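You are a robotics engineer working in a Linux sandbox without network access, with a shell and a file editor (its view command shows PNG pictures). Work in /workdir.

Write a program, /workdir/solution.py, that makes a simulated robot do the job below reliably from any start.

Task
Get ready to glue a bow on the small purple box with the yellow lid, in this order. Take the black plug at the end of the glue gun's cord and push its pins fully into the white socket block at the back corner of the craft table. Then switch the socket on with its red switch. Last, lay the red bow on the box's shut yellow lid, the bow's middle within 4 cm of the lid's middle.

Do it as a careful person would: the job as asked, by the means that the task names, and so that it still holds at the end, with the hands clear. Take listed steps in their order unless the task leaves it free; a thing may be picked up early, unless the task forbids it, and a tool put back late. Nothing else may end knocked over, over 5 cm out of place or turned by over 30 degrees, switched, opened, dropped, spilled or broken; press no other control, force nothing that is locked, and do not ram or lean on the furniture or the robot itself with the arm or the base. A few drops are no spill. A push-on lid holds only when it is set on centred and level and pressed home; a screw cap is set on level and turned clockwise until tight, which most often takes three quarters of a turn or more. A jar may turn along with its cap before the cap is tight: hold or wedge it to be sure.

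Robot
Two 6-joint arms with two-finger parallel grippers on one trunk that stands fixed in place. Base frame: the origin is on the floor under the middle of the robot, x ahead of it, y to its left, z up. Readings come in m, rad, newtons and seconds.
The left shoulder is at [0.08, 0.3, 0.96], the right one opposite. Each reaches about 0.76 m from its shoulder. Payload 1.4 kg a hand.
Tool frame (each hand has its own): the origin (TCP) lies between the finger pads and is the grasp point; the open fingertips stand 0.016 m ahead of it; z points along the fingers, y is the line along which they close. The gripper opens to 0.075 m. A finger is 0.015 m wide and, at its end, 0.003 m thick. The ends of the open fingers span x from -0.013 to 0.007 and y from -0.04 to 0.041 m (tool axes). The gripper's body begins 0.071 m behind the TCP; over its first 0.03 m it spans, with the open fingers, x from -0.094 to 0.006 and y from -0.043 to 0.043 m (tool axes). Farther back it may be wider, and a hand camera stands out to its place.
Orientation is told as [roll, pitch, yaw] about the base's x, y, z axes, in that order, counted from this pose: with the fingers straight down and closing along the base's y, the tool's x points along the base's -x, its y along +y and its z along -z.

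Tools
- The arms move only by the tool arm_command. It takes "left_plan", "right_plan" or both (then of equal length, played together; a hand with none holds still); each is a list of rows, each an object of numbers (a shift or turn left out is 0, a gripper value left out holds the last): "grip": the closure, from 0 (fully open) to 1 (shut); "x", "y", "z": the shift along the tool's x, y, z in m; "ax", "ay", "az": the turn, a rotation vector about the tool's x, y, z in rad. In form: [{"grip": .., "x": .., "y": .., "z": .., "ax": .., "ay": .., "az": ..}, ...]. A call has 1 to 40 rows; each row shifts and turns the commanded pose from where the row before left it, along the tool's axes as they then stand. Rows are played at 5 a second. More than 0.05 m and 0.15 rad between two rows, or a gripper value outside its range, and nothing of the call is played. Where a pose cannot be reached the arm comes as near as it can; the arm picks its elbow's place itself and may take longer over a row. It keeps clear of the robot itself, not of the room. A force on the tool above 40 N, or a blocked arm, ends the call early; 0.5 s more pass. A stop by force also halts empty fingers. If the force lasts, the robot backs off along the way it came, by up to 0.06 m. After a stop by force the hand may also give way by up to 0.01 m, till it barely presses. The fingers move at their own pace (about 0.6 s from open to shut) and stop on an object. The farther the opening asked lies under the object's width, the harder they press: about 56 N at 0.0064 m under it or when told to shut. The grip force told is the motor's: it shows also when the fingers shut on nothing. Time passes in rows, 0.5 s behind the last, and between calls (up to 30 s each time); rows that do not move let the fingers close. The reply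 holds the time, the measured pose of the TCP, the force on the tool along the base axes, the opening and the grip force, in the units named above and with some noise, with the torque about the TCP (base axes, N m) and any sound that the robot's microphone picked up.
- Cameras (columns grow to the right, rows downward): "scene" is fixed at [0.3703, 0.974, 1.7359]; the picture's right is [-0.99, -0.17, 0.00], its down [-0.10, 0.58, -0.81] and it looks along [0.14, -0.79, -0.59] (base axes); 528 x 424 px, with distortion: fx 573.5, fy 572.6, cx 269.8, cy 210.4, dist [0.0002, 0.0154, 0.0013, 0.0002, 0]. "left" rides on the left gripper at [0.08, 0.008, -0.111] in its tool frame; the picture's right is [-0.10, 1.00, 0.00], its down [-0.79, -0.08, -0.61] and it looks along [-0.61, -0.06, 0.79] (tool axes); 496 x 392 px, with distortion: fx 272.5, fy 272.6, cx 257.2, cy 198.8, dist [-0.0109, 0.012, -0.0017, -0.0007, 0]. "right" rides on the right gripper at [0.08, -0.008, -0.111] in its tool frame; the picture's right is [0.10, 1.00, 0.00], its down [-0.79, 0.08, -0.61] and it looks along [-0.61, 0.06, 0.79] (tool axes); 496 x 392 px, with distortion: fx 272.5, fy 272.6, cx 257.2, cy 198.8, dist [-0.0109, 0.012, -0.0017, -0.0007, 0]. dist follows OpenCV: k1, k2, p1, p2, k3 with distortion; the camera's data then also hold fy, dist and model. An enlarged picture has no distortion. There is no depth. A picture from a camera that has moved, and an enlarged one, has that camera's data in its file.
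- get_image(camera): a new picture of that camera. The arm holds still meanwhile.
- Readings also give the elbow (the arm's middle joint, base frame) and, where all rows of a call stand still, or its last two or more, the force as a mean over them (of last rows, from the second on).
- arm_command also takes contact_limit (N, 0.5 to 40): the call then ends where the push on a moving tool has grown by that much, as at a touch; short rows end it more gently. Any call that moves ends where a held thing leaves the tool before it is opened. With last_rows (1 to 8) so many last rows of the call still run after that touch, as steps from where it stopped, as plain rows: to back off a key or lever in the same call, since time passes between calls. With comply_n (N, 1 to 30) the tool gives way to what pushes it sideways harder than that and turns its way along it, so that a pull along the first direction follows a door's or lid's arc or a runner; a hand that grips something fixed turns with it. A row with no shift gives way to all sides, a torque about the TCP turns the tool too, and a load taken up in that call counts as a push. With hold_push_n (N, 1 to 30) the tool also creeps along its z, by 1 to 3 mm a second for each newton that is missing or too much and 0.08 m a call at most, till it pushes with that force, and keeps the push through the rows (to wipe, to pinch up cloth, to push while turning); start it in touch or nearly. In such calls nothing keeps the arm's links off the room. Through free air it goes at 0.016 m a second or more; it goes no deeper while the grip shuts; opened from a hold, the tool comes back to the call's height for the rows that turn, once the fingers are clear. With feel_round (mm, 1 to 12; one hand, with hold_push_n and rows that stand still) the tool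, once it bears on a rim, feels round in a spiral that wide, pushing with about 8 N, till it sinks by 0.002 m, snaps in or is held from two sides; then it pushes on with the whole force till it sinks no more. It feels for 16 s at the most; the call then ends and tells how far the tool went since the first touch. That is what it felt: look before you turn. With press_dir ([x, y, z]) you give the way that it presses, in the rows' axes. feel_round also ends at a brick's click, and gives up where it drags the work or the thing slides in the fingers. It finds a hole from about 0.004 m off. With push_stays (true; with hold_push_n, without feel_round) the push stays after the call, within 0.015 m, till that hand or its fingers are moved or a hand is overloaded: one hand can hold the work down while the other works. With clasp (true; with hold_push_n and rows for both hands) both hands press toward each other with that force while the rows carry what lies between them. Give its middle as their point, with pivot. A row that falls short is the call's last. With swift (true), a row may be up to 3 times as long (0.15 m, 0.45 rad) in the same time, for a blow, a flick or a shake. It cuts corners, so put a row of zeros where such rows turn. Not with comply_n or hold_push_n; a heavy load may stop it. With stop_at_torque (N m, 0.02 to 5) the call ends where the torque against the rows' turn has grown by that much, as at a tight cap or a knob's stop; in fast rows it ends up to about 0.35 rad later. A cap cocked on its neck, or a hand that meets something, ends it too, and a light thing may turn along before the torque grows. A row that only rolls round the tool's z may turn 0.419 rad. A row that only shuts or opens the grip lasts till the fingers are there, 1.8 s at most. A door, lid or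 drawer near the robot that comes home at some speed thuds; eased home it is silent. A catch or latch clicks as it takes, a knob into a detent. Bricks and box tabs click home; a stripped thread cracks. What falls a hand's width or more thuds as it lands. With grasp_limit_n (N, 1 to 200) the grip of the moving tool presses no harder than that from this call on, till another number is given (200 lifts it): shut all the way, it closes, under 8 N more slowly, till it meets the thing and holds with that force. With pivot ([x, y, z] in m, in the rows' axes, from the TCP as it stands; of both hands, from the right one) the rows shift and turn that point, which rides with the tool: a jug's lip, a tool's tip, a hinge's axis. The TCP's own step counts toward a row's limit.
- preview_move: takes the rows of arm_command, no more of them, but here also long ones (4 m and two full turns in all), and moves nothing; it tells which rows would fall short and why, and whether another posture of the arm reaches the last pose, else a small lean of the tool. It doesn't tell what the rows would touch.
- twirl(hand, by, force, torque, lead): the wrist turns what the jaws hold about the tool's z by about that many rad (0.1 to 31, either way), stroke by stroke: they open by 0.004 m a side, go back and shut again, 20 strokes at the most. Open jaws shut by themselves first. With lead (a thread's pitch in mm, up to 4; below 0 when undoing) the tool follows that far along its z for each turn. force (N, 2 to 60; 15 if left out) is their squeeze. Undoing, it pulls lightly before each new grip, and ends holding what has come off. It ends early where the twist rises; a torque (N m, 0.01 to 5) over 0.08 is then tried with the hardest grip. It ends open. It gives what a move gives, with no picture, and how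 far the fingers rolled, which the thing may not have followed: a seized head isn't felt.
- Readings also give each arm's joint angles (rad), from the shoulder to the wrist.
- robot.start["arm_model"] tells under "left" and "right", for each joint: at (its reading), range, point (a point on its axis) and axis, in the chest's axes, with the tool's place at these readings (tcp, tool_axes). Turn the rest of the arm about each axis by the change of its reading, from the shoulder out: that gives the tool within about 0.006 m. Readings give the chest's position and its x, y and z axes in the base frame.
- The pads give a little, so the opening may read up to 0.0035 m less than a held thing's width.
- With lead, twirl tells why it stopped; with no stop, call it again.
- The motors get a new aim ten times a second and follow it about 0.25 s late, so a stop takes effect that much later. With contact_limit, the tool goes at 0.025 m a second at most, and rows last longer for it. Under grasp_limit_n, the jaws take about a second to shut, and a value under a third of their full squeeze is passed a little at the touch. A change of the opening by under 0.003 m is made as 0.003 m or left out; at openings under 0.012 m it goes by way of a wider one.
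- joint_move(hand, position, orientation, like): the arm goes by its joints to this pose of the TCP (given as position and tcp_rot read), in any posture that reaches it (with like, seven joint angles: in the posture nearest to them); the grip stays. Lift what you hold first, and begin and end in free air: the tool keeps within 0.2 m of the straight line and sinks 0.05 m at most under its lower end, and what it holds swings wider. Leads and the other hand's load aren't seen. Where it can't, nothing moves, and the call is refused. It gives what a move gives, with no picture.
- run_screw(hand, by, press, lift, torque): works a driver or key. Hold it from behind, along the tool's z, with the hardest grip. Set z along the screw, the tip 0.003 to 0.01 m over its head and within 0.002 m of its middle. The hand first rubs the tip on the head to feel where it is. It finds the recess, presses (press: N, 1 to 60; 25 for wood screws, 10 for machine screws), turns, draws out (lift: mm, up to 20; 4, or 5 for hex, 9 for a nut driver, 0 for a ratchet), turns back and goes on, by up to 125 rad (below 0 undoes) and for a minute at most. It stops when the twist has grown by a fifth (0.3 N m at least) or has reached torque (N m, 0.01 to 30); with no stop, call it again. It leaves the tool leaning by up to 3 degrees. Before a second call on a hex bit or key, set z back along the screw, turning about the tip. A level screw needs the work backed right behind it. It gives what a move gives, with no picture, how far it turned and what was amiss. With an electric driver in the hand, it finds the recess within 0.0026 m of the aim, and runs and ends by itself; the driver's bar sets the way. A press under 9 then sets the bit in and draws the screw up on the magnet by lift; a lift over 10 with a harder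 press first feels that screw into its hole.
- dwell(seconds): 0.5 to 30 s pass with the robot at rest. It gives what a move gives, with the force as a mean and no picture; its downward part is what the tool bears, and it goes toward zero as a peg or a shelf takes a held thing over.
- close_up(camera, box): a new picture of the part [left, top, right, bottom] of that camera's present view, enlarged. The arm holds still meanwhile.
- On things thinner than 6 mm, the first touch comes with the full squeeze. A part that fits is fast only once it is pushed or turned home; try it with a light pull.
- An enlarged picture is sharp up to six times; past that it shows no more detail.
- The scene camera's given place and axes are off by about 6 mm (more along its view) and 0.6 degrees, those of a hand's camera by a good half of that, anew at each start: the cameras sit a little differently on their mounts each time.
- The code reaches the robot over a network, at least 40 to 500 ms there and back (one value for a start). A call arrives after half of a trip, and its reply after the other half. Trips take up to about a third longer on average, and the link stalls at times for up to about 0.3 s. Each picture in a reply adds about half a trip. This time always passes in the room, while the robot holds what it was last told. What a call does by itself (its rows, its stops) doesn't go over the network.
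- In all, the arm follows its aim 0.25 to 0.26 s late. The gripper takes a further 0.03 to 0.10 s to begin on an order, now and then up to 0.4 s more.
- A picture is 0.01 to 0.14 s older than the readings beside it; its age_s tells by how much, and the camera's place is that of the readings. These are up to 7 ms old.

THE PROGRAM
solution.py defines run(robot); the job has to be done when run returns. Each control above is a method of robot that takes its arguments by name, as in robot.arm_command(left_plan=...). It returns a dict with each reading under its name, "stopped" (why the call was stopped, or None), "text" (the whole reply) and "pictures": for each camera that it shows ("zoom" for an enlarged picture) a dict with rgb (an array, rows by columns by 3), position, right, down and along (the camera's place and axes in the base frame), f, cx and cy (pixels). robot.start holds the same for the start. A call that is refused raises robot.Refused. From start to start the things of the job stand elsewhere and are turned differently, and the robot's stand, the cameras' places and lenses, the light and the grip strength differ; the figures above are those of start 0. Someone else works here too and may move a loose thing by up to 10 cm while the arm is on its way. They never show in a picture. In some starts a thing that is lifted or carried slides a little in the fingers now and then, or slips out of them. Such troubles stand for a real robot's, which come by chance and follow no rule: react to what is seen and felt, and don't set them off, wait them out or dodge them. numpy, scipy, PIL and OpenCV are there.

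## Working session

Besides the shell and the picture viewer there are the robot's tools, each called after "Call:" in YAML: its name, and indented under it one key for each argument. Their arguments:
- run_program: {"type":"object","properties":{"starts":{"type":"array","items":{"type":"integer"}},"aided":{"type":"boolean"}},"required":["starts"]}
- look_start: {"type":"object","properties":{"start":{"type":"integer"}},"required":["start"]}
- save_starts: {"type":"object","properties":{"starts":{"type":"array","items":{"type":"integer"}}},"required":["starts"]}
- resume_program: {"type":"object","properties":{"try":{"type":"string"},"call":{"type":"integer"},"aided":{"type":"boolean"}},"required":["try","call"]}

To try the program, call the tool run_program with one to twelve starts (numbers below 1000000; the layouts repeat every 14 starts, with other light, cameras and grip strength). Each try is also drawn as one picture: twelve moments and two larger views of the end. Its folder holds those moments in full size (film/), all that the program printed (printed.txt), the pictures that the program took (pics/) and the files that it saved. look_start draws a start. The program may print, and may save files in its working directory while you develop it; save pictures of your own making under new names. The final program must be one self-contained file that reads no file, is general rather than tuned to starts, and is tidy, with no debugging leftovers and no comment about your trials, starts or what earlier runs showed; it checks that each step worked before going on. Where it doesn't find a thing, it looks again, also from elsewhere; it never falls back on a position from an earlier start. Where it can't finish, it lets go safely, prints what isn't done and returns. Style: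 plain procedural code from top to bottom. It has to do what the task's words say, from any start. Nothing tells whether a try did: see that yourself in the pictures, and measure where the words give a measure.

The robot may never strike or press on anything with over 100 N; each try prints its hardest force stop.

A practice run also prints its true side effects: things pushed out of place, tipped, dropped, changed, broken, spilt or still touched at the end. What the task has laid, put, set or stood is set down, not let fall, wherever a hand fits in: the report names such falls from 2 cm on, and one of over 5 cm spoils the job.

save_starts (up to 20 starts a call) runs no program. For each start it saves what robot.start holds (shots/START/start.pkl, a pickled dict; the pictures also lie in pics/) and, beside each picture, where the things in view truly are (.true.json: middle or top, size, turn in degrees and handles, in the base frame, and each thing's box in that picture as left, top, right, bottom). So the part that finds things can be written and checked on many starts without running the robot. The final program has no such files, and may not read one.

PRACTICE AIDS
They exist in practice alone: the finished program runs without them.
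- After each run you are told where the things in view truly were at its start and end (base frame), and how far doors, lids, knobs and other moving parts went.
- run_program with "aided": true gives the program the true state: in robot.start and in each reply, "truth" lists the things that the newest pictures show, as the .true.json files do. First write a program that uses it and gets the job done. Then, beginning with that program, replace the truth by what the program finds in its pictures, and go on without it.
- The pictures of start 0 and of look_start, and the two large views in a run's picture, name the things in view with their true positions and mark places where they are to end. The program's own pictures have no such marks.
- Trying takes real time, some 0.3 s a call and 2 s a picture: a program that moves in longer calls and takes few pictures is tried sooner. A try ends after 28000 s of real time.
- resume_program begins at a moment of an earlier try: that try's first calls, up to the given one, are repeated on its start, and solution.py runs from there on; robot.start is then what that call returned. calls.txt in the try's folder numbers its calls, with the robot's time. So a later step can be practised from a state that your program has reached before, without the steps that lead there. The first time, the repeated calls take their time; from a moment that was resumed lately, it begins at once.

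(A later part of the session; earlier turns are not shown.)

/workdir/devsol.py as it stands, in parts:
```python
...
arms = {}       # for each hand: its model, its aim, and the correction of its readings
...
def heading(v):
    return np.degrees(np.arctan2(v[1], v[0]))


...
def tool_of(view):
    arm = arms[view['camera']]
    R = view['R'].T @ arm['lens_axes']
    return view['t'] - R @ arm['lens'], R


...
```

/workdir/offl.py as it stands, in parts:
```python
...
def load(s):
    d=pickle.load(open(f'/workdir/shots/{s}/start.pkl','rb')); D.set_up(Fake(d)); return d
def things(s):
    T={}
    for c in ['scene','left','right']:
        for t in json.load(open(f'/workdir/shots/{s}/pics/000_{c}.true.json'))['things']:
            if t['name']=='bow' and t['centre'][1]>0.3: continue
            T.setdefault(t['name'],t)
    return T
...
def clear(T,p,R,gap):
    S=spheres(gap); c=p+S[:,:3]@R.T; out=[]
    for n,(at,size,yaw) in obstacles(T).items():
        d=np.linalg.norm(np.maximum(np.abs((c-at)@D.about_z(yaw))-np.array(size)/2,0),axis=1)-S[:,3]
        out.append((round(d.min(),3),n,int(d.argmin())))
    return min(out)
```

Call:
run_program:
  starts: [66,59,61,63,69,58,57,56]
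  aided: true

```text
start 66: the program ran to its end; ended at 185 s after 156 calls; force stops 0; side effects: none; picture: runs/018_start66/film.png
truly, at the start (base frame, m): glue gun plug middle [0.523, 0.078, 0.841], turned -108.0 degrees; table socket middle [0.58, 0.4, 0.791], turned -90.0 degrees; socket switch middle [0.58, 0.332, 0.803], turned to -11.0 degrees (shut -11.0, open 11.0); bow middle [0.53, -0.151, 0.825], turned -10.0 degrees; keepsake box middle [0.589, -0.394, 0.882], turned -75.0 degrees; ink pad middle [0.315, -0.15, 0.827], turned -93.0 degrees; glue gun cord middle [0.245, 0.378, 0.781]; keepsake box drawer middle [0.572, -0.398, 0.842], slid to 0.0 (shut 0.0, open 0.095); keepsake box lid middle [0.585, -0.395, 0.948], turned to -0.0 degrees (shut 0.0, open 110.0); hot glue stick middle [0.44, 0.52, 0.867], slid to 0.0 (shut 0.0, open 0.049); stick-on gem middle [0.445, -0.08, 0.825], turned -90.0 degrees; dial middle [0.62, -0.18, 0.868], turned to 0.0 degrees (shut 0.0, open 355.0); top craft chest drawer middle [0.402, -0.13, 0.697], slid to 0.0 (shut 0.0, open 0.353); backing card middle [0.445, -0.057, 0.82], turned -90.0 degrees; kitchen timer middle [0.62, -0.18, 0.837], turned -90.0 degrees; bead jar lid middle [0.62, 0.17, 0.909], turned -90.0 degrees
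truly, at the end (base frame, m): glue gun plug middle [0.58, 0.4, 0.805], turned -90.0 degrees; table socket middle [0.58, 0.4, 0.791], turned -90.0 degrees; socket switch middle [0.58, 0.332, 0.803], turned to 11.0 degrees (shut -11.0, open 11.0); bow middle [0.593, -0.39, 0.956], turned -31.0 degrees; keepsake box middle [0.589, -0.393, 0.882], turned -75.0 degrees; hot glue stick middle [0.44, 0.52, 0.867], slid to 0.0 (shut 0.0, open 0.049); keepsake box lid middle [0.585, -0.394, 0.948], turned to -0.0 degrees (shut 0.0, open 110.0); ink pad middle [0.315, -0.15, 0.827], turned -93.0 degrees; glue gun cord middle [0.246, 0.456, 0.767]; keepsake box drawer middle [0.572, -0.398, 0.842], slid to 0.0 (shut 0.0, open 0.095); glue gun middle [0.44, 0.604, 0.815], turned 90.0 degrees; bead jar lid middle [0.62, 0.17, 0.909], turned -90.0 degrees; rubber stamp middle [0.32, -0.05, 0.851], turned -82.0 degrees; stick-on gem middle [0.445, -0.08, 0.825], turned -90.0 degrees; paint bottle middle [0.569, 0.194, 1.336], turned -84.0 degrees; dial middle [0.62, -0.18, 0.868], turned to 0.0 degrees (shut 0.0, open 355.0)
truly, parts that move: socket switch turns from -11 (shut) to 11 (open) degrees: -11 at the start, -11 to 11 on the way, 11 at the end; keepsake box drawer slides from 0 (shut) to 95 (open) mm: 0 at the start, 0 to 0 on the way, 0 at the end; keepsake box lid turns from 0 (shut) to 110 (open) degrees: -0 at the start, -0 to -0 on the way, -0 at the end; hot glue stick slides from 0 (shut) to 49 (open) mm: 0 at the start, 0 to 0 on the way, 0 at the end; dial turns from 0 (shut) to 355 (open) degrees: 0 at the start, 0 to 0 on the way, 0 at the end; top craft chest drawer slides from 0 (shut) to 353 (open) mm: 0 at the start, 0 to 0 on the way, 0 at the end; small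 spray bottle trigger turns from 0 (shut) to 20 (open) degrees: -0 at the start, -0 to -0 on the way, -0 at the end
All done.

start 59: the program ran to its end; ended at 237 s after 156 calls; force stops 0; side effects: none; picture: runs/018_start59/film.png
truly, at the start (base frame, m): glue gun plug middle [0.435, 0.149, 0.841], turned -28.0 degrees; table socket middle [0.63, 0.35, 0.791], turned -90.0 degrees; socket switch middle [0.63, 0.282, 0.803], turned to -11.0 degrees (shut -11.0, open 11.0); bow middle [0.426, -0.208, 0.825], turned 95.0 degrees; keepsake box middle [0.38, -0.451, 0.882], turned 125.0 degrees; ink pad middle [0.365, -0.2, 0.827], turned -93.0 degrees; keepsake box drawer middle [0.395, -0.441, 0.842], slid to 0.0 (shut 0.0, open 0.095); stick-on gem middle [0.495, -0.13, 0.825], turned -90.0 degrees; dial middle [0.67, -0.23, 0.868], turned to 0.0 degrees (shut 0.0, open 355.0); kitchen timer middle [0.67, -0.23, 0.837], turned -90.0 degrees; hot glue stick middle [0.49, 0.47, 0.867], slid to 0.0 (shut 0.0, open 0.049); backing card middle [0.495, -0.107, 0.82], turned -90.0 degrees; keepsake box lid middle [0.383, -0.449, 0.948], turned to -0.0 degrees (shut 0.0, open 110.0); glue gun cord middle [0.227, 0.362, 0.778]; top craft chest drawer middle [0.452, -0.18, 0.697], slid to 0.0 (shut 0.0, open 0.353); sponge middle [0.62, -0.12, 0.836]
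truly, at the end (base frame, m): glue gun plug middle [0.63, 0.35, 0.805], turned -90.0 degrees; table socket middle [0.63, 0.35, 0.791], turned -90.0 degrees; socket switch middle [0.63, 0.282, 0.803], turned to 11.0 degrees (shut -11.0, open 11.0); bow middle [0.378, -0.453, 0.956], turned -25.0 degrees; keepsake box middle [0.379, -0.453, 0.882], turned 125.0 degrees; keepsake box lid middle [0.383, -0.451, 0.948], turned to -0.0 degrees (shut 0.0, open 110.0); keepsake box drawer middle [0.394, -0.443, 0.842], slid to 0.0001 (shut 0.0, open 0.095); hot glue stick middle [0.49, 0.47, 0.867], slid to 0.0 (shut 0.0, open 0.049); ink pad middle [0.365, -0.2, 0.827], turned -93.0 degrees; glue gun cord middle [0.314, 0.438, 0.768]; glue gun middle [0.49, 0.554, 0.815], turned 90.0 degrees; rubber stamp middle [0.37, -0.1, 0.851], turned -82.0 degrees; stick-on gem middle [0.495, -0.13, 0.825], turned -90.0 degrees; backing card middle [0.495, -0.107, 0.82], turned -90.0 degrees; stick-on gem middle [0.495, -0.085, 0.825], turned -90.0 degrees; dial middle [0.67, -0.23, 0.868], turned to 0.0 degrees (shut 0.0, open 355.0)
truly, parts that move: socket switch turns from -11 (shut) to 11 (open) degrees: -11 at the start, -11 to 11 on the way, 11 at the end; keepsake box drawer slides from 0 (shut) to 95 (open) mm: 0 at the start, 0 to 0.1 on the way, 0.1 at the end; dial turns from 0 (shut) to 355 (open) degrees: 0 at the start, 0 to 0 on the way, 0 at the end; hot glue stick slides from 0 (shut) to 49 (open) mm: 0 at the start, 0 to 0 on the way, 0 at the end; keepsake box lid turns from 0 (shut) to 110 (open) degrees: -0 at the start, -0 to -0 on the way, -0 at the end; top craft chest drawer slides from 0 (shut) to 353 (open) mm: 0 at the start, 0 to 0 on the way, 0 at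 the end; small spray bottle trigger turns from 0 (shut) to 20 (open) degrees: -0 at the start, -0 to -0 on the way, -0 at the end
All done.

start 61: the program ran to its end; ended at 173 s after 135 calls; force stops 0; side effects: none; picture: runs/018_start61/film.png
truly, at the start (base frame, m): glue gun plug middle [0.445, 0.138, 0.841], turned 163.0 degrees; table socket middle [0.63, 0.35, 0.791], turned -90.0 degrees; socket switch middle [0.63, 0.282, 0.803], turned to -11.0 degrees (shut -11.0, open 11.0); bow middle [0.51, -0.214, 0.825], turned 48.0 degrees; keepsake box middle [0.438, -0.476, 0.882], turned -108.0 degrees; stick-on gem middle [0.495, -0.13, 0.825], turned -90.0 degrees; dial middle [0.67, -0.23, 0.868], turned to 0.0 degrees (shut 0.0, open 355.0); glue gun cord middle [0.27, 0.37, 0.769]; kitchen timer middle [0.67, -0.23, 0.837], turned -90.0 degrees; keepsake box drawer middle [0.421, -0.47, 0.842], slid to 0.0 (shut 0.0, open 0.095); backing card middle [0.495, -0.107, 0.82], turned -90.0 degrees; hot glue stick middle [0.49, 0.47, 0.867], slid to 0.0 (shut 0.0, open 0.049); keepsake box lid middle [0.434, -0.475, 0.948], turned to -0.0 degrees (shut 0.0, open 110.0); top craft chest drawer middle [0.452, -0.18, 0.697], slid to 0.0 (shut 0.0, open 0.353); sponge middle [0.62, -0.12, 0.836]; rubber stamp middle [0.37, -0.1, 0.851], turned -82.0 degrees
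truly, at the end (base frame, m): glue gun plug middle [0.63, 0.35, 0.805], turned -90.0 degrees; table socket middle [0.63, 0.35, 0.791], turned -90.0 degrees; socket switch middle [0.63, 0.282, 0.803], turned to 11.0 degrees (shut -11.0, open 11.0); bow middle [0.432, -0.489, 0.956], turned -64.0 degrees; keepsake box middle [0.438, -0.476, 0.882], turned -108.0 degrees; keepsake box lid middle [0.435, -0.475, 0.948], turned to -0.0 degrees (shut 0.0, open 110.0); keepsake box drawer middle [0.421, -0.47, 0.842], slid to 0.0 (shut 0.0, open 0.095); hot glue stick middle [0.49, 0.47, 0.867], slid to 0.0 (shut 0.0, open 0.049); ink pad middle [0.365, -0.2, 0.827], turned -93.0 degrees; glue gun cord middle [0.293, 0.389, 0.765]; rubber stamp middle [0.37, -0.1, 0.851], turned -82.0 degrees; glue gun middle [0.49, 0.554, 0.815], turned 90.0 degrees; stick-on gem middle [0.495, -0.13, 0.825], turned -90.0 degrees; backing card middle [0.495, -0.107, 0.82], turned -90.0 degrees; stick-on gem middle [0.495, -0.085, 0.825], turned -90.0 degrees; dial middle [0.67, -0.23, 0.868], turned to 0.0 degrees (shut 0.0, open 355.0)
truly, parts that move: socket switch turns from -11 (shut) to 11 (open) degrees: -11 at the start, -11 to 11 on the way, 11 at the end; dial turns from 0 (shut) to 355 (open) degrees: 0 at the start, 0 to 0 on the way, 0 at the end; keepsake box drawer slides from 0 (shut) to 95 (open) mm: 0 at the start, 0 to 0 on the way, 0 at the end; hot glue stick slides from 0 (shut) to 49 (open) mm: 0 at the start, 0 to 0 on the way, 0 at the end; keepsake box lid turns from 0 (shut) to 110 (open) degrees: -0 at the start, -0 to -0 on the way, -0 at the end; top craft chest drawer slides from 0 (shut) to 353 (open) mm: 0 at the start, 0 to 0 on the way, 0 at the end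; small spray bottle trigger turns from 0 (shut) to 20 (open) degrees: -0 at the start, -0 to -0 on the way, -0 at the end
All done.

start 63: the program ran to its end; ended at 43 s after 28 calls; force stops 0; side effects: none; picture: runs/018_start63/film.png
truly, at the start (base frame, m): glue gun plug middle [0.535, 0.14, 0.841], turned 154.0 degrees; table socket middle [0.68, 0.4, 0.791], turned -90.0 degrees; socket switch middle [0.68, 0.332, 0.803], turned to -11.0 degrees (shut -11.0, open 11.0); bow middle [0.426, -0.27, 0.825], turned -45.0 degrees; keepsake box middle [0.624, -0.43, 0.882], turned -82.0 degrees; ink pad middle [0.415, -0.15, 0.827], turned -93.0 degrees; glue gun cord middle [0.335, 0.409, 0.775]; keepsake box drawer middle [0.606, -0.433, 0.842], slid to 0.0 (shut 0.0, open 0.095); rubber stamp middle [0.42, -0.05, 0.851], turned -82.0 degrees; hot glue stick middle [0.54, 0.52, 0.867], slid to 0.0 (shut 0.0, open 0.049); keepsake box lid middle [0.62, -0.431, 0.948], turned to -0.0 degrees (shut 0.0, open 110.0); stick-on gem middle [0.545, -0.08, 0.825], turned -90.0 degrees; top craft chest drawer middle [0.502, -0.13, 0.697], slid to 0.0 (shut 0.0, open 0.353); backing card middle [0.545, -0.057, 0.82], turned -90.0 degrees; stick-on gem middle [0.545, -0.035, 0.825], turned -90.0 degrees; glue gun middle [0.54, 0.604, 0.815], turned 90.0 degrees
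truly, at the end (base frame, m): glue gun plug middle [0.535, 0.14, 0.841], turned 154.0 degrees; table socket middle [0.68, 0.4, 0.791], turned -90.0 degrees; socket switch middle [0.68, 0.332, 0.803], turned to -11.0 degrees (shut -11.0, open 11.0); bow middle [0.426, -0.27, 0.825], turned -45.0 degrees; keepsake box middle [0.624, -0.43, 0.882], turned -82.0 degrees; glue gun cord middle [0.335, 0.409, 0.775]; keepsake box lid middle [0.62, -0.431, 0.948], turned to -0.0 degrees (shut 0.0, open 110.0); ink pad middle [0.415, -0.15, 0.827], turned -93.0 degrees; keepsake box drawer middle [0.606, -0.433, 0.842], slid to 0.0 (shut 0.0, open 0.095); rubber stamp middle [0.42, -0.05, 0.851], turned -82.0 degrees; stick-on gem middle [0.545, -0.08, 0.825], turned -90.0 degrees
truly, parts that move: socket switch turns from -11 (shut) to 11 (open) degrees: -11 at the start, -11 to -11 on the way, -11 at the end; keepsake box drawer slides from 0 (shut) to 95 (open) mm: 0 at the start, 0 to 0 on the way, 0 at the end; hot glue stick slides from 0 (shut) to 49 (open) mm: 0 at the start, 0 to 0 on the way, 0 at the end; keepsake box lid turns from 0 (shut) to 110 (open) degrees: -0 at the start, -0 to -0 on the way, -0 at the end; top craft chest drawer slides from 0 (shut) to 353 (open) mm: 0 at the start, 0 to 0 on the way, 0 at the end; small spray bottle trigger turns from 0 (shut) to 20 (open) degrees: -0 at the start, -0 to -0 on the way, -0 at the end
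Not done: push the plug into the socket; switch the socket on; lay the bow on the lid (no grasp of the plug can be reached).

start 69: the program ran to its end; ended at 181 s after 141 calls; force stops 0; side effects: none; picture: runs/018_start69/film.png
truly, at the start (base frame, m): glue gun plug middle [0.462, 0.134, 0.841], turned -22.0 degrees; table socket middle [0.58, 0.4, 0.791], turned -90.0 degrees; socket switch middle [0.58, 0.332, 0.803], turned to -11.0 degrees (shut -11.0, open 11.0); bow middle [0.484, -0.186, 0.825], turned -20.0 degrees; keepsake box middle [0.592, -0.417, 0.882], turned -24.0 degrees; ink pad middle [0.315, -0.15, 0.827], turned -93.0 degrees; glue gun cord middle [0.211, 0.361, 0.782]; hot glue stick middle [0.44, 0.52, 0.867], slid to 0.0 (shut 0.0, open 0.049); stick-on gem middle [0.445, -0.08, 0.825], turned -90.0 degrees; keepsake box lid middle [0.59, -0.421, 0.948], turned to -0.0 degrees (shut 0.0, open 110.0); dial middle [0.62, -0.18, 0.868], turned to 0.0 degrees (shut 0.0, open 355.0); top craft chest drawer middle [0.402, -0.13, 0.697], slid to 0.0 (shut 0.0, open 0.353); backing card middle [0.445, -0.057, 0.82], turned -90.0 degrees; kitchen timer middle [0.62, -0.18, 0.837], turned -90.0 degrees; bead jar middle [0.62, 0.17, 0.866], turned -90.0 degrees; bead jar lid middle [0.62, 0.17, 0.909], turned -90.0 degrees
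truly, at the end (base frame, m): glue gun plug middle [0.58, 0.4, 0.805], turned -90.0 degrees; table socket middle [0.58, 0.4, 0.791], turned -90.0 degrees; socket switch middle [0.58, 0.332, 0.803], turned to 11.0 degrees (shut -11.0, open 11.0); bow middle [0.588, -0.426, 0.956], turned -16.0 degrees; keepsake box middle [0.587, -0.417, 0.882], turned -24.0 degrees; hot glue stick middle [0.44, 0.52, 0.867], slid to 0.0 (shut 0.0, open 0.049); keepsake box lid middle [0.585, -0.42, 0.948], turned to -0.0 degrees (shut 0.0, open 110.0); ink pad middle [0.315, -0.15, 0.827], turned -93.0 degrees; glue gun cord middle [0.252, 0.473, 0.767]; glue gun middle [0.44, 0.604, 0.815], turned 90.0 degrees; keepsake box drawer middle [0.579, -0.433, 0.842], slid to 0.0001 (shut 0.0, open 0.095); bead jar lid middle [0.62, 0.17, 0.909], turned -90.0 degrees; rubber stamp middle [0.32, -0.05, 0.851], turned -82.0 degrees; stick-on gem middle [0.445, -0.08, 0.825], turned -90.0 degrees; paint bottle middle [0.569, 0.194, 1.336], turned -84.0 degrees; dial middle [0.62, -0.18, 0.868], turned to 0.0 degrees (shut 0.0, open 355.0)
truly, parts that move: socket switch turns from -11 (shut) to 11 (open) degrees: -11 at the start, -11 to 11 on the way, 11 at the end; hot glue stick slides from 0 (shut) to 49 (open) mm: 0 at the start, 0 to 0 on the way, 0 at the end; keepsake box lid turns from 0 (shut) to 110 (open) degrees: -0 at the start, -0 to -0 on the way, -0 at the end; dial turns from 0 (shut) to 355 (open) degrees: 0 at the start, 0 to 0 on the way, 0 at the end; top craft chest drawer slides from 0 (shut) to 353 (open) mm: 0 at the start, 0 to 0 on the way, 0 at the end; small spray bottle trigger turns from 0 (shut) to 20 (open) degrees: -0 at the start, -0 to -0 on the way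, -0 at the end; keepsake box drawer slides from 0 (shut) to 95 (open) mm: 0 at the start, 0 to 0.1 on the way, 0.1 at the end
All done.

start 58: the program ran to its end; ended at 175 s after 144 calls; force stops 1, the hardest at 40 N; side effects: none; picture: runs/018_start58/film.png
truly, at the start (base frame, m): glue gun plug middle [0.391, 0.03, 0.841], turned -28.0 degrees; table socket middle [0.63, 0.35, 0.791], turned -90.0 degrees; socket switch middle [0.63, 0.282, 0.803], turned to -11.0 degrees (shut -11.0, open 11.0); bow middle [0.501, -0.23, 0.825], turned -4.0 degrees; keepsake box middle [0.444, -0.415, 0.882], turned 17.0 degrees; ink pad middle [0.365, -0.2, 0.827], turned -93.0 degrees; rubber stamp middle [0.37, -0.1, 0.851], turned -82.0 degrees; stick-on gem middle [0.495, -0.13, 0.825], turned -90.0 degrees; backing card middle [0.495, -0.107, 0.82], turned -90.0 degrees; stick-on gem middle [0.495, -0.085, 0.825], turned -90.0 degrees; hot glue stick middle [0.49, 0.47, 0.867], slid to 0.0 (shut 0.0, open 0.049); top craft chest drawer middle [0.452, -0.18, 0.697], slid to 0.0 (shut 0.0, open 0.353); keepsake box lid middle [0.445, -0.419, 0.948], turned to -0.0 degrees (shut 0.0, open 110.0); glue gun cord middle [0.216, 0.315, 0.776]; glue gun middle [0.49, 0.554, 0.815], turned 90.0 degrees; sponge middle [0.62, -0.12, 0.836]
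truly, at the end (base frame, m): glue gun plug middle [0.63, 0.35, 0.805], turned 90.0 degrees; table socket middle [0.63, 0.35, 0.791], turned -90.0 degrees; socket switch middle [0.63, 0.282, 0.803], turned to 11.0 degrees (shut -11.0, open 11.0); bow middle [0.448, -0.417, 0.956], turned -14.0 degrees; keepsake box middle [0.444, -0.415, 0.882], turned 17.0 degrees; keepsake box lid middle [0.445, -0.419, 0.948], turned to -0.0 degrees (shut 0.0, open 110.0); ink pad middle [0.365, -0.2, 0.827], turned -93.0 degrees; hot glue stick middle [0.49, 0.47, 0.867], slid to 0.0 (shut 0.0, open 0.049); glue gun cord middle [0.363, 0.354, 0.773]; rubber stamp middle [0.37, -0.1, 0.851], turned -82.0 degrees; glue gun middle [0.49, 0.554, 0.815], turned 90.0 degrees; stick-on gem middle [0.495, -0.13, 0.825], turned -90.0 degrees; backing card middle [0.495, -0.107, 0.82], turned -90.0 degrees; stick-on gem middle [0.495, -0.085, 0.825], turned -90.0 degrees; alcohol bottle cap middle [0.26, 0.71, 0.863], turned -100.0 degrees; dial middle [0.67, -0.23, 0.868], turned to 0.0 degrees (shut 0.0, open 355.0)
truly, parts that move: socket switch turns from -11 (shut) to 11 (open) degrees: -11 at the start, -11 to 11 on the way, 11 at the end; hot glue stick slides from 0 (shut) to 49 (open) mm: 0 at the start, 0 to 0 on the way, 0 at the end; top craft chest drawer slides from 0 (shut) to 353 (open) mm: 0 at the start, 0 to 0 on the way, 0 at the end; keepsake box lid turns from 0 (shut) to 110 (open) degrees: -0 at the start, -0 to -0 on the way, -0 at the end; dial turns from 0 (shut) to 355 (open) degrees: 0 at the start, 0 to 0 on the way, 0 at the end
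All done.

start 57: the program ran to its end; ended at 310 s after 237 calls; force stops 1, the hardest at 40 N; side effects: none; picture: runs/018_start57/film.png
truly, at the start (base frame, m): glue gun plug middle [0.454, 0.136, 0.841], turned -95.0 degrees; table socket middle [0.68, 0.35, 0.791], turned -90.0 degrees; socket switch middle [0.68, 0.282, 0.803], turned to -11.0 degrees (shut -11.0, open 11.0); bow middle [0.556, -0.231, 0.825], turned -18.0 degrees; keepsake box middle [0.54, -0.414, 0.882], turned -71.0 degrees; ink pad middle [0.415, -0.2, 0.827], turned -93.0 degrees; glue gun cord middle [0.274, 0.381, 0.774]; hot glue stick middle [0.54, 0.47, 0.867], slid to 0.0 (shut 0.0, open 0.049); rubber stamp middle [0.42, -0.1, 0.851], turned -82.0 degrees; keepsake box drawer middle [0.523, -0.42, 0.842], slid to 0.0 (shut 0.0, open 0.095); keepsake box lid middle [0.536, -0.415, 0.948], turned to -0.0 degrees (shut 0.0, open 110.0); glue gun middle [0.54, 0.554, 0.815], turned 90.0 degrees; top craft chest drawer middle [0.502, -0.18, 0.697], slid to 0.0 (shut 0.0, open 0.353); glue gun trigger middle [0.54, 0.547, 0.807], turned to -0.0 degrees (shut 0.0, open 24.0); stick-on gem middle [0.545, -0.13, 0.825], turned -90.0 degrees; backing card middle [0.545, -0.107, 0.82], turned -90.0 degrees
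truly, at the end (base frame, m): glue gun plug middle [0.68, 0.35, 0.805], turned -90.0 degrees; table socket middle [0.68, 0.35, 0.791], turned -90.0 degrees; socket switch middle [0.68, 0.282, 0.803], turned to 11.0 degrees (shut -11.0, open 11.0); bow middle [0.552, -0.443, 0.956], turned -23.0 degrees; keepsake box middle [0.539, -0.427, 0.882], turned -71.0 degrees; keepsake box lid middle [0.536, -0.429, 0.948], turned to -0.0 degrees (shut 0.0, open 110.0); ink pad middle [0.415, -0.2, 0.827], turned -93.0 degrees; keepsake box drawer middle [0.522, -0.433, 0.842], slid to 0.0 (shut 0.0, open 0.095); glue gun cord middle [0.365, 0.426, 0.768]; rubber stamp middle [0.42, -0.1, 0.851], turned -82.0 degrees; stick-on gem middle [0.545, -0.13, 0.825], turned -90.0 degrees; backing card middle [0.545, -0.107, 0.82], turned -90.0 degrees; stick-on gem middle [0.545, -0.085, 0.825], turned -90.0 degrees; top craft chest drawer middle [0.502, -0.18, 0.697], slid to 0.0 (shut 0.0, open 0.353)
truly, parts that move: socket switch turns from -11 (shut) to 11 (open) degrees: -11 at the start, -11 to 11 on the way, 11 at the end; hot glue stick slides from 0 (shut) to 49 (open) mm: 0 at the start, 0 to 0 on the way, 0 at the end; keepsake box drawer slides from 0 (shut) to 95 (open) mm: 0 at the start, 0 to 0 on the way, 0 at the end; keepsake box lid turns from 0 (shut) to 110 (open) degrees: -0 at the start, -0 to -0 on the way, -0 at the end; top craft chest drawer slides from 0 (shut) to 353 (open) mm: 0 at the start, 0 to 0 on the way, 0 at the end; glue gun trigger turns from 0 (shut) to 24 (open) degrees: -0 at the start, -0 to -0 on the way, -0 at the end; small spray bottle trigger turns from 0 (shut) to 20 (open) degrees: -0 at the start, -0 to -0 on the way, -0 at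 the end; dial turns from 0 (shut) to 355 (open) degrees: 0 at the start, 0 to 0 on the way, 0 at the end
All done.

start 56: the program ran to its end; ended at 156 s after 143 calls; force stops 0; side effects: none; picture: runs/018_start56/film.png
truly, at the start (base frame, m): glue gun plug middle [0.576, 0.032, 0.841], turned -101.0 degrees; table socket middle [0.68, 0.35, 0.791], turned -90.0 degrees; socket switch middle [0.68, 0.282, 0.803], turned to -11.0 degrees (shut -11.0, open 11.0); bow middle [0.523, -0.25, 0.825], turned 162.0 degrees; keepsake box middle [0.516, -0.433, 0.882], turned 171.0 degrees; glue gun cord middle [0.324, 0.332, 0.78]; ink pad middle [0.415, -0.2, 0.827], turned -93.0 degrees; hot glue stick middle [0.54, 0.47, 0.867], slid to 0.0 (shut 0.0, open 0.049); rubber stamp middle [0.42, -0.1, 0.851], turned -82.0 degrees; keepsake box drawer middle [0.519, -0.415, 0.842], slid to 0.0 (shut 0.0, open 0.095); keepsake box lid middle [0.517, -0.429, 0.948], turned to -0.0 degrees (shut 0.0, open 110.0); glue gun middle [0.54, 0.554, 0.815], turned 90.0 degrees; glue gun trigger middle [0.54, 0.547, 0.807], turned to -0.0 degrees (shut 0.0, open 24.0); top craft chest drawer middle [0.502, -0.18, 0.697], slid to 0.0 (shut 0.0, open 0.353); stick-on gem middle [0.545, -0.13, 0.825], turned -90.0 degrees; backing card middle [0.545, -0.107, 0.82], turned -90.0 degrees
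truly, at the end (base frame, m): glue gun plug middle [0.68, 0.35, 0.805], turned -90.0 degrees; table socket middle [0.68, 0.35, 0.791], turned -90.0 degrees; socket switch middle [0.68, 0.282, 0.803], turned to 11.0 degrees (shut -11.0, open 11.0); bow middle [0.51, -0.432, 0.956], turned 161.0 degrees; keepsake box middle [0.517, -0.431, 0.882], turned 171.0 degrees; keepsake box lid middle [0.518, -0.427, 0.948], turned to -0.0 degrees (shut 0.0, open 110.0); keepsake box drawer middle [0.52, -0.413, 0.842], slid to 0.0 (shut 0.0, open 0.095); ink pad middle [0.415, -0.2, 0.827], turned -93.0 degrees; glue gun cord middle [0.35, 0.414, 0.767]; hot glue stick middle [0.54, 0.47, 0.867], slid to 0.0 (shut 0.0, open 0.049); rubber stamp middle [0.42, -0.1, 0.851], turned -82.0 degrees; glue gun middle [0.54, 0.554, 0.815], turned 90.0 degrees; glue gun trigger middle [0.54, 0.547, 0.807], turned to -0.0 degrees (shut 0.0, open 24.0); stick-on gem middle [0.545, -0.13, 0.825], turned -90.0 degrees; backing card middle [0.545, -0.107, 0.82], turned -90.0 degrees; stick-on gem middle [0.545, -0.085, 0.825], turned -90.0 degrees
truly, parts that move: socket switch turns from -11 (shut) to 11 (open) degrees: -11 at the start, -11 to 11 on the way, 11 at the end; hot glue stick slides from 0 (shut) to 49 (open) mm: 0 at the start, 0 to 0 on the way, 0 at the end; keepsake box drawer slides from 0 (shut) to 95 (open) mm: 0 at the start, 0 to 0 on the way, 0 at the end; keepsake box lid turns from 0 (shut) to 110 (open) degrees: -0 at the start, -0 to -0 on the way, -0 at the end; glue gun trigger turns from 0 (shut) to 24 (open) degrees: -0 at the start, -0 to -0 on the way, -0 at the end; top craft chest drawer slides from 0 (shut) to 353 (open) mm: 0 at the start, 0 to 0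 on the way, 0 at the end; small spray bottle trigger turns from 0 (shut) to 20 (open) degrees: -0 at the start, -0 to -0 on the way, -0 at the end; dial turns from 0 (shut) to 355 (open) degrees: 0 at the start, 0 to 0 on the way, 0 at the end
All done.
```

```bash
cd /workdir && cat runs/018_start63/trace.txt | cut -c1-200; echo; grep -v "ring\|held\|  red" runs/018_start57/trace.txt | cut -c1-190 | head -150
```

```text
#13 ring 70 30 [1.0 -2.6 1.4] [-18.1 -8.4 0.6]
#13 socket [0.692 0.404 0.802] 2.677 [1.0 -2.6 1.4] [0.000 0.000 0.007] [0.68, 0.4, 0.791] -90.0 0 [0.78, 0.802]
#15 see_plug 0.755 0.440 [0.670 -0.018 0.883] 78.224 1.666 [0.535, 0.14, 0.841] 154.0 1 [0.82, 0.863]
#16 see_plug 0.807 0.050 [0.533 0.258 0.785] -102.941 1.301 [0.535, 0.14, 0.841] 154.0 1 [0.82, 0.863]
#20 see_plug 0.904 0.930 [0.540 0.156 0.854] -113.964 2.535 [0.535, 0.14, 0.841] 154.0 1 [0.82, 0.863]
#23 see_plug 0.878 0.930 [0.543 0.146 0.853] -113.478 2.475 [0.535, 0.14, 0.841] 154.0 1 [0.82, 0.863]

#13 socket [0.686 0.344 0.802] -3.162 [-0.991 -0.077 -1.189] [0.000 0.000 0.001] [0.68, 0.35, 0.791] -90.0 0 [0.78, 0.802]
#15 see_plug 0.933 0.960 [0.447 0.136 0.861] -4.695 2.498 [0.454, 0.136, 0.841] -95.0 3 [0.819, 0.864]
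#19 see_plug 0.782 0.530 [0.458 0.130 0.853] 170.794 2.289 [0.454, 0.136, 0.841] -95.0 3 [0.819, 0.864]
#21 see_plug 0.881 0.910 [0.456 0.131 0.854] -7.060 2.358 [0.454, 0.136, 0.841] -95.0 3 [0.819, 0.864]
#21 choice -7.060 45
#26 grasp 0.070 0.920 [30.8 1.5 -60.1] [0.101 -0.675 0.569] [0.458 0.133 0.853] [0.454, 0.136, 0.841] -95.0 3 [0.819, 0.864]
#28 grasp 0.035 0.890 [15.7 -1.2 -27.5] [-0.469 -0.683 0.077] [0.458 0.133 0.853] [0.454, 0.136, 0.841] -95.0 3 [0.819, 0.864]
#30 grasp 0.000 0.830 [2.0 -0.7 5.0] [-0.541 -0.696 -0.234] [0.458 0.133 0.852] [0.454, 0.136, 0.841] -95.0 3 [0.819, 0.864]
#32 grasp 0.000 0.870 [2.6 -1.4 5.9] [-0.830 -1.146 -0.108] [0.458 0.133 0.853] [0.454, 0.136, 0.841] -95.0 3 [0.819, 0.864]
#34 grasp 0.000 0.900 [0.3 0.3 1.7] [-0.878 -0.880 0.101] [0.458 0.133 0.853] [0.454, 0.136, 0.841] -95.0 3 [0.819, 0.864]
#35 gap 0.035 56.800
#39 tips [-3.7 -7.3 52.2] [0.1 9.0 -0.1] true [1 -7 54.5] yaw -91 tilt 1 lag [-5.2 7.1 -2.7 -8.8 -14.7 -9.5]
#41 tips [-5.2 -0.5 14.6] [-0.4 1.9 -0.4] true [-4 0 17.5] yaw -91 tilt 6 lag [-2.7 -24.4 16.4 -31.8 -5.9 -5.8]
#43 tips [-1.9 0.3 14.6] [-0.1 2.2 -1.1] true [0 0 17.5] yaw -91 tilt 8 lag [-2.3 -13.9 7.1 -17.2 -4.5 -3.9]
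#45 tips [-1.1 0.8 11.5] [-0.218 0.602 -1.051] true [0 1 14.5] yaw -91 tilt 8 lag [-1.1 -10.2 8.1 -23.1 1.2 0.5]
#47 tips [-0.1 1.3 10.1] [-0.085 -0.777 -0.661] true [0 1 12.5] yaw -91 tilt 9 lag [2.2 -3.3 3.7 -20.6 9.4 5.5]
#49 tips [1.1 2.1 9.6] [-0.3 -4.2 -0.9] true [-1 2 11.5] yaw -91 tilt 9 lag [3.2 0.9 -2.3 -11.9 11.8 7.8]
#51 tips [5.6 3.3 5.1] [0.1 -2.9 -0.3] true [-4 2 8.5] yaw -90 tilt 8 lag [2.0 8.4 -23.4 11.6 3.6 4.6]
#53 tips [-10.8 0.4 2.7] [0.3 2.2 0.5] true [-9 0 5.5] yaw -90 tilt 6 lag [0.6 -0.5 -11.1 -3.8 1.2 0.9]
#55 tips [-3.7 0.2 7.8] [0.436 0.374 0.408] true [-3 0 10.5] yaw -90 tilt 7 lag [0.3 8.8 -11.1 -7.3 -3.0 1.8]
#57 tips [-2.6 -0.3 4.6] [0.141 0.049 0.913] true [-2 -1 7.5] yaw -90 tilt 7 lag [-0.1 8.0 -7.9 -14.3 -5.8 -0.5]
#59 tips [-0.6 -0.2 3.7] [0.213 0.327 1.039] true [0 0 6.5] yaw -90 tilt 8 lag [0.1 10.8 -9.7 -6.1 -9.4 -2.3]
#61 tips [2.4 -3.2 4.7] [-0.5 -3.0 0.2] true [1 -3 6.5] yaw -90 tilt 8 lag [-0.5 12.3 -3.5 -8.2 -2.6 -7.6]
#63 tips [-4.3 -2.3 0.2] [0.2 1.4 0.3] true [-3 -3 2.5] yaw -91 tilt 6 lag [-1.4 9.8 -11.5 -3.5 -0.8 -2.8]
#65 tips [-3.9 -2.0 -2.8] [0.3 1.8 0.5] true [-3 -2 -0.5] yaw -91 tilt 6 lag [-3.5 10.8 -12.9 -5.3 -3.9 -5.1]
#67 tips [-1.3 0.1 -4.3] [0.3 1.6 0.6] true [-1 0 -1.5] yaw -91 tilt 6 lag [-2.6 11.0 -8.4 -10.4 -5.0 -4.5]
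#69 tips [-0.4 0.2 -7.3] [-0.7 -2.1 0.6] true [-2 0 -5.5] yaw -90 tilt 6 lag [0.2 -7.6 3.2 -2.9 -2.7 -9.8]
#70 stop left stopped in row 13 (left hand): the arm was blocked; the commanded pose is now the measured one
#70 pressed 35 False
#71 stop left stopped in row 11 (left hand): the arm was blocked; the commanded pose is now the measured one
#71 pressed 38 False
#76 in socket 0.910 [0.0 0.2 21.9] [-0.8 0.3 22.4] [0.68, 0.35, 0.815] -90.0 1 [0.793, 0.837]
#90 down [20.2 15.7 13.1 11.8 6.4 2.6 2.6 2.0 1.7 1.2 0.9 0.6]
#91 poke [5.3 1.2 2.3]
#92 stop left stopped in row 11 (left hand): the arm was blocked (hand on something outside); the commanded pose is now the measured one
#96 in socket 0.910 [-0.1 -0.5 15.9] [-0.4 -0.4 16.1] [0.68, 0.35, 0.809] -90.0 2 [0.787, 0.831]
#109 down [18.4 14.0 8.7 5.6 2.4 1.4 1.4 1.0 0.5 0.4 0.4]
#110 poke [7.7 0.9 0.9]
#111 stop left stopped in row 10 (left hand): the arm was blocked (hand on something outside); the commanded pose is now the measured one
#115 in socket 0.910 [-0.1 -0.7 15.7] [-0.2 -0.7 15.8] [0.68, 0.35, 0.809] -90.0 2 [0.786, 0.831]
#129 down [20.9 17.7 11.8 7.1 5.3 1.8 1.0 0.7 0.4 0.2 -0.1 -0.0]
#130 poke [7.0 1.2 0.7]
#131    text: ['heard: snap']
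#131 stop left stopped in row 11 (left hand): the arm was blocked (hand on something outside); the commanded pose is now the measured one
#135 in socket 0.900 [0.0 0.0 11.8] [-0.2 0.1 11.9] [0.68, 0.35, 0.805] -90.0 0 [0.783, 0.826]
#137 rocker [-15.5 32.2 -11.4 10.4] raised 7.252 [0.68, 0.282, 0.803] -11.0
#144    text: ['heard: click']
#147 rocker [-11.2 23.2 -9.8 12.0] raised -1.012 [0.68, 0.282, 0.803] 11.0
#151 see_lid 1.353 {'at': array([ 0.528, -0.424,  0.951]), 'heading': 108} [0.54, -0.414, 0.882] -71.0 0 [0.82, 0.945]
#153 see_lid 0.951 {'at': array([ 0.512, -0.42 ,  0.951]), 'heading': 108} [0.54, -0.414, 0.882] -71.0 0 [0.82, 0.945]
#153 fit_lid 77 [19.0 20.0 18.0 20.0] [0.3 -3.4 -2.5] [-28.8 7.4 9.6]
#153 lid {'at': array([ 0.5383, -0.4225,  0.951 ]), 'heading': 108} [0.3 -3.4 -2.5] [0.0 0.0 16.7]
#153 see_bow 0 [0.556, -0.231, 0.825] -18.0 0 [0.82, 0.831]
#153 laid None False
#155 see_bow 1 [0.556, -0.231, 0.825] -18.0 0 [0.82, 0.831]
#158 see_bow 1 [0.556, -0.231, 0.825] -18.0 0 [0.82, 0.831]
#158 bow grasp -28.963 170 40
#163 see_bow 1 [0.556, -0.231, 0.825] -18.0 0 [0.82, 0.831]
#163 bow error [1.8 -3.5 -60.8]
#165 see_bow 1 [0.556, -0.231, 0.825] -18.0 0 [0.82, 0.831]
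#165 bow error [3.3 2.1 -30.5]
#166 stop right stopped in row 3 (right hand): the force on the tool passed its limit at 40 N (the readings are from after the stop); the commanded pose is now the measured one
#170 see_lid 0.814 {'at': array([ 0.528, -0.432,  0.951]), 'heading': 108} [0.539, -0.423, 0.882] -71.0 0 [0.82, 0.945]
#173 see_lid 1.318 {'at': array([ 0.536, -0.428,  0.951]), 'heading': 108} [0.539, -0.423, 0.882] -71.0 0 [0.82, 0.945]
#173 fit_lid 80 [20.0 20.0 20.0 20.0] [-0.289 -0.361 0.086] [-2.9 2.4 -2.4]
#173 lid {'at': array([ 0.5384, -0.4303,  0.951 ]), 'heading': 108} [-0.0 -3.8 -2.4] [0.0 0.0 15.2]
#173 see_bow 0 [0.556, -0.231, 0.825] -18.0 0 [0.82, 0.831]
#173 laid None False
#175 see_bow 1 [0.556, -0.231, 0.825] -18.0 0 [0.82, 0.831]
#178 see_bow 1 [0.556, -0.231, 0.825] -18.0 0 [0.82, 0.831]
#178 bow grasp -28.771 170 35
#183 see_bow 1 [0.556, -0.231, 0.825] -18.0 0 [0.82, 0.831]
#183 bow error [-4.0 -2.5 -70.7]
#185 see_bow 1 [0.556, -0.231, 0.825] -18.0 0 [0.82, 0.831]
#185 bow error [2.9 -1.1 -32.5]
#192 down [11.8 11.5 11.4 11.3 11.3 11.1 10.9]
#193 touched [0.561 -0.245 0.831] [0.563 -0.246 0.827]
#194 see_bow 1 [0.556, -0.231, 0.825] -18.0 0 [0.82, 0.831]
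#194 bow error [-19.3 10.3 -0.0]
#208 down [14.3 11.9 11.1 9.3 7.0 5.2 0.5 0.5 0.4 0.1 -0.2 -0.5 -0.5]
#209 touched [0.543 -0.236 0.820] [0.542 -0.235 0.827]
#210 see_bow 1 [0.556, -0.231, 0.825] -18.0 0 [0.82, 0.831]
#210 bow error [-5.4 2.5 0.2]
#211 gap 0.018 13.500
#214 see_lid 1.120 {'at': array([ 0.524, -0.424,  0.951]), 'heading': 108} [0.539, -0.423, 0.882] -71.0 0 [0.82, 0.945]
#214 fit_lid 66 [14.0 20.0 15.0 17.0] [-0.101 -0.635 -0.192] [-13.2 8.9 7.2]
#214 lid {'at': array([ 0.5369, -0.4325,  0.951 ]), 'heading': 108} [-0.1 -4.4 -2.5] [0.0 0.0 12.4]
#216 see_lid 0.997 {'at': array([ 0.536, -0.432,  0.951]), 'heading': 105} [0.539, -0.423, 0.882] -71.0 0 [0.82, 0.945]
#216 fit_lid 55 [10.0 20.0 10.0 15.0] [-0.0 -0.3 -2.4] [1.3 3.7 -1.1]
#216 lid {'at': array([ 0.5367, -0.4308,  0.951 ]), 'heading': 105} [-0.2 -4.7 -4.9] [0.0 0.0 12.0]
#230 down [12.7 12.2 11.5 11.1 10.0 9.0 8.1 6.4 6.2 5.8 5.4 5.1 4.6 4.5]
#234 see_lid 1.165 {'at': array([ 0.528, -0.436,  0.951]), 'heading': 108} [0.539, -0.427, 0.882] -71.0 0 [0.82, 0.945]
#236 see_lid 1.213 {'at': array([ 0.536, -0.44 ,  0.951]), 'heading': 105} [0.539, -0.427, 0.882] -71.0 0 [0.82, 0.945]
#236 fit_lid 80 [20.0 20.0 20.0 20.0] [-0.023 0.915 -0.689] [0.3 2.2 4.1]
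#236 lid {'at': array([ 0.537 , -0.4407,  0.951 ]), 'heading': 105} [-0.3 -3.8 -5.6] [0.0 0.0 14.1]
#236 see_bow 1 [0.552, -0.443, 0.956] -23.0 0 [0.951, 0.962]
#236 laid [11.2 -14.5 7.0] True
```

```bash
cd /workdir && ls runs/018_start57 runs/018_start57/film; ls runs/018_start57/pics | tail -40; sed -n '160,170p' runs/018_start57/calls.txt | cut -c1-300; cat offl.py; cat mont.py
```

```text
runs/018_start57:
calls.txt
film
film.png
pics
printed.txt
probes.pkl
solution.py
trace.txt

runs/018_start57/film:
00_0s.png
01_17s.png
02_34s.png
03_52s.png
04_74s.png
05_98s.png
06_123s.png
07_154s.png
08_189s.png
09_215s.png
10_262s.png
11_310s.png
179_scene.json
179_scene.png
181_right.json
181_right.png
182_scene.json
182_scene.png
183_zoom.json
183_zoom.png
186_zoom.json
186_zoom.png
192_zoom.json
192_zoom.png
194_zoom.json
194_zoom.png
199_scene.json
199_scene.png
202_right.json
202_right.png
203_scene.json
203_scene.png
204_zoom.json
204_zoom.png
207_zoom.json
207_zoom.png
213_zoom.json
213_zoom.png
215_zoom.json
215_zoom.png
224_zoom.json
224_zoom.png
242_zoom.json
242_zoom.png
246_right.json
246_right.png
249_right.json
249_right.png
268_scene.json
268_scene.png
270_right.json
270_right.png
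160 202.6 s arm_command
161 205.0 s arm_command
162 206.8 s arm_command
163 207.1 s close_up
164 208.8 s arm_command
165 209.0 s close_up
166 210.9 s arm_command
167 212.0 s arm_command
168 214.0 s arm_command
169 215.0 s joint_move
170 215.2 s get_image
import json,pickle,numpy as np,cv2,sys
sys.path.insert(0,'/workdir')
import devsol as D
class Fake:
    class Refused(Exception): pass
    n=0
    def __init__(s,start): s.start=start
def load(s):
    d=pickle.load(open(f'/workdir/shots/{s}/start.pkl','rb')); D.set_up(Fake(d)); return d
def things(s):
    T={}
    for c in ['scene','left','right']:
        for t in json.load(open(f'/workdir/shots/{s}/pics/000_{c}.true.json'))['things']:
            if t['name']=='bow' and t['centre'][1]>0.3: continue
            T.setdefault(t['name'],t)
    return T
def spheres(gap):
    S=[(0.08,0,-0.111,0.03),(0.04,0,-0.125,0.015),(-0.045,0,-0.14,0.04),(-0.07,0,-0.21,0.06)]
    for s in (1,-1): S+=[(-0.03,s*(gap/2+0.03),-0.07,0.025),(-0.01,s*(gap/2+0.012),-0.025,0.015),(-0.07,s*0.025,-0.086,0.03)]
    return np.array(S)
def obstacles(T):
    sx,sy=T['table socket']['centre'][:2]; X=T['keepsake box']
    return {'stamp':([sx-.26,sy-.45,.851],[.05,.026,.062],-82),'ink':([sx-.265,sy-.55,.827],[.09,.06,.014],-93),'timer':([sx+.04,sy-.58,.837],[.062,.062,.034],0),
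     'jar':([sx+.04,sy-.23,.868],[.06,.06,.096],0),'spray':([sx+.04,sy-.35,.932],[.07,.09,.225],0),'sponge':([sx-.01,sy-.47,.836],[.1,.07,.032],0),'box':(np.r_[X['centre'][:2],.886],[.2,.14,.131],X['yaw']),
     'shelf':([sx+.06,0,1.27],[.2,1.5,.03],0),'wall':([sx+.16+.5,0,1],[1,3,3],0)}
def clear(T,p,R,gap):
    S=spheres(gap); c=p+S[:,:3]@R.T; out=[]
    for n,(at,size,yaw) in obstacles(T).items():
        d=np.linalg.norm(np.maximum(np.abs((c-at)@D.about_z(yaw))-np.array(size)/2,0),axis=1)-S[:,3]
        out.append((round(d.min(),3),n,int(d.argmin())))
    return min(out)
import cv2,glob,numpy as np,sys
def mont(ims,out,cols=3,size=(496,392)):
    ims=[cv2.resize(i,size) if i.shape[1::-1]!=size else i for i in ims]
    while len(ims)%cols: ims.append(np.zeros_like(ims[0]))
    cv2.imwrite(out,np.vstack([np.hstack(ims[i:i+cols]) for i in range(0,len(ims),cols)]))
if __name__=='__main__':
    cols=int(sys.argv[1]); ims=[]
    for f in sys.argv[2:]:
        i=cv2.imread(f); cv2.putText(i,f.split('/')[-1][:-4],(4,16),0,0.5,(0,255,255),1); ims.append(i)
    mont(ims,'/workdir/pics/a.png',cols)
```

```bash
cd /workdir && python3 mont.py 3 runs/018_start57/film/09_215s.png runs/018_start57/pics/{186_zoom,192_zoom,194_zoom,199_scene,202_right}.png; python3 - <<'EOF'
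import pickle,numpy as np,json
from offl import *
load(1); T=things(1)
P=pickle.load(open('runs/018_start57/probes.pkl','rb'))
for p in P:
    if p['n'] in (163,165,183,185,194,210) and p['fn']=='see_bow':
        D.arms.update(p['arms']); t,R=D.tool_of(p['view'])
        print(p['n'],t,D.heading(R[:,2]),np.degrees(np.arccos(-R[2,2])),clear(T,t,R,0.048),clear(T,t-[0,0,0.02],R,0.048), p['out']['at'])
EOF
```

```text
163 [ 0.553  -0.2396  0.8951] -29.851077735948927 39.479731232428726 (np.float64(0.02), 'box', 7) (np.float64(0.016), 'box', 7) [ 0.5631 -0.2472  0.827 ]
165 [ 0.5541 -0.2443  0.8643] -29.538385374346795 39.8559807276119 (np.float64(0.011), 'box', 7) (np.float64(0.011), 'box', 9) [ 0.5652 -0.2465  0.827 ]
183 [ 0.5576 -0.2397  0.9056] -28.50447040906733 35.3653799472112 (np.float64(0.02), 'box', 7) (np.float64(0.011), 'box', 7) [ 0.5605 -0.2458  0.827 ]
185 [ 0.553  -0.2416  0.8673] -29.24351645010508 34.78034029147921 (np.float64(0.009), 'box', 7) (np.float64(0.007), 'box', 9) [ 0.5628 -0.2461  0.827 ]
194 [ 0.554  -0.2417  0.8346] -29.18522289928887 34.78968659811569 (np.float64(0.006), 'box', 9) (np.float64(-0.004), 'ink', 0) [ 0.5418 -0.235   0.827 ]
210 [ 0.5356 -0.232   0.8343] -28.99999976598332 36.51146987249568 (np.float64(0.012), 'ink', 0) (np.float64(-0.008), 'ink', 0) [ 0.5372 -0.2331  0.827 ]
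```

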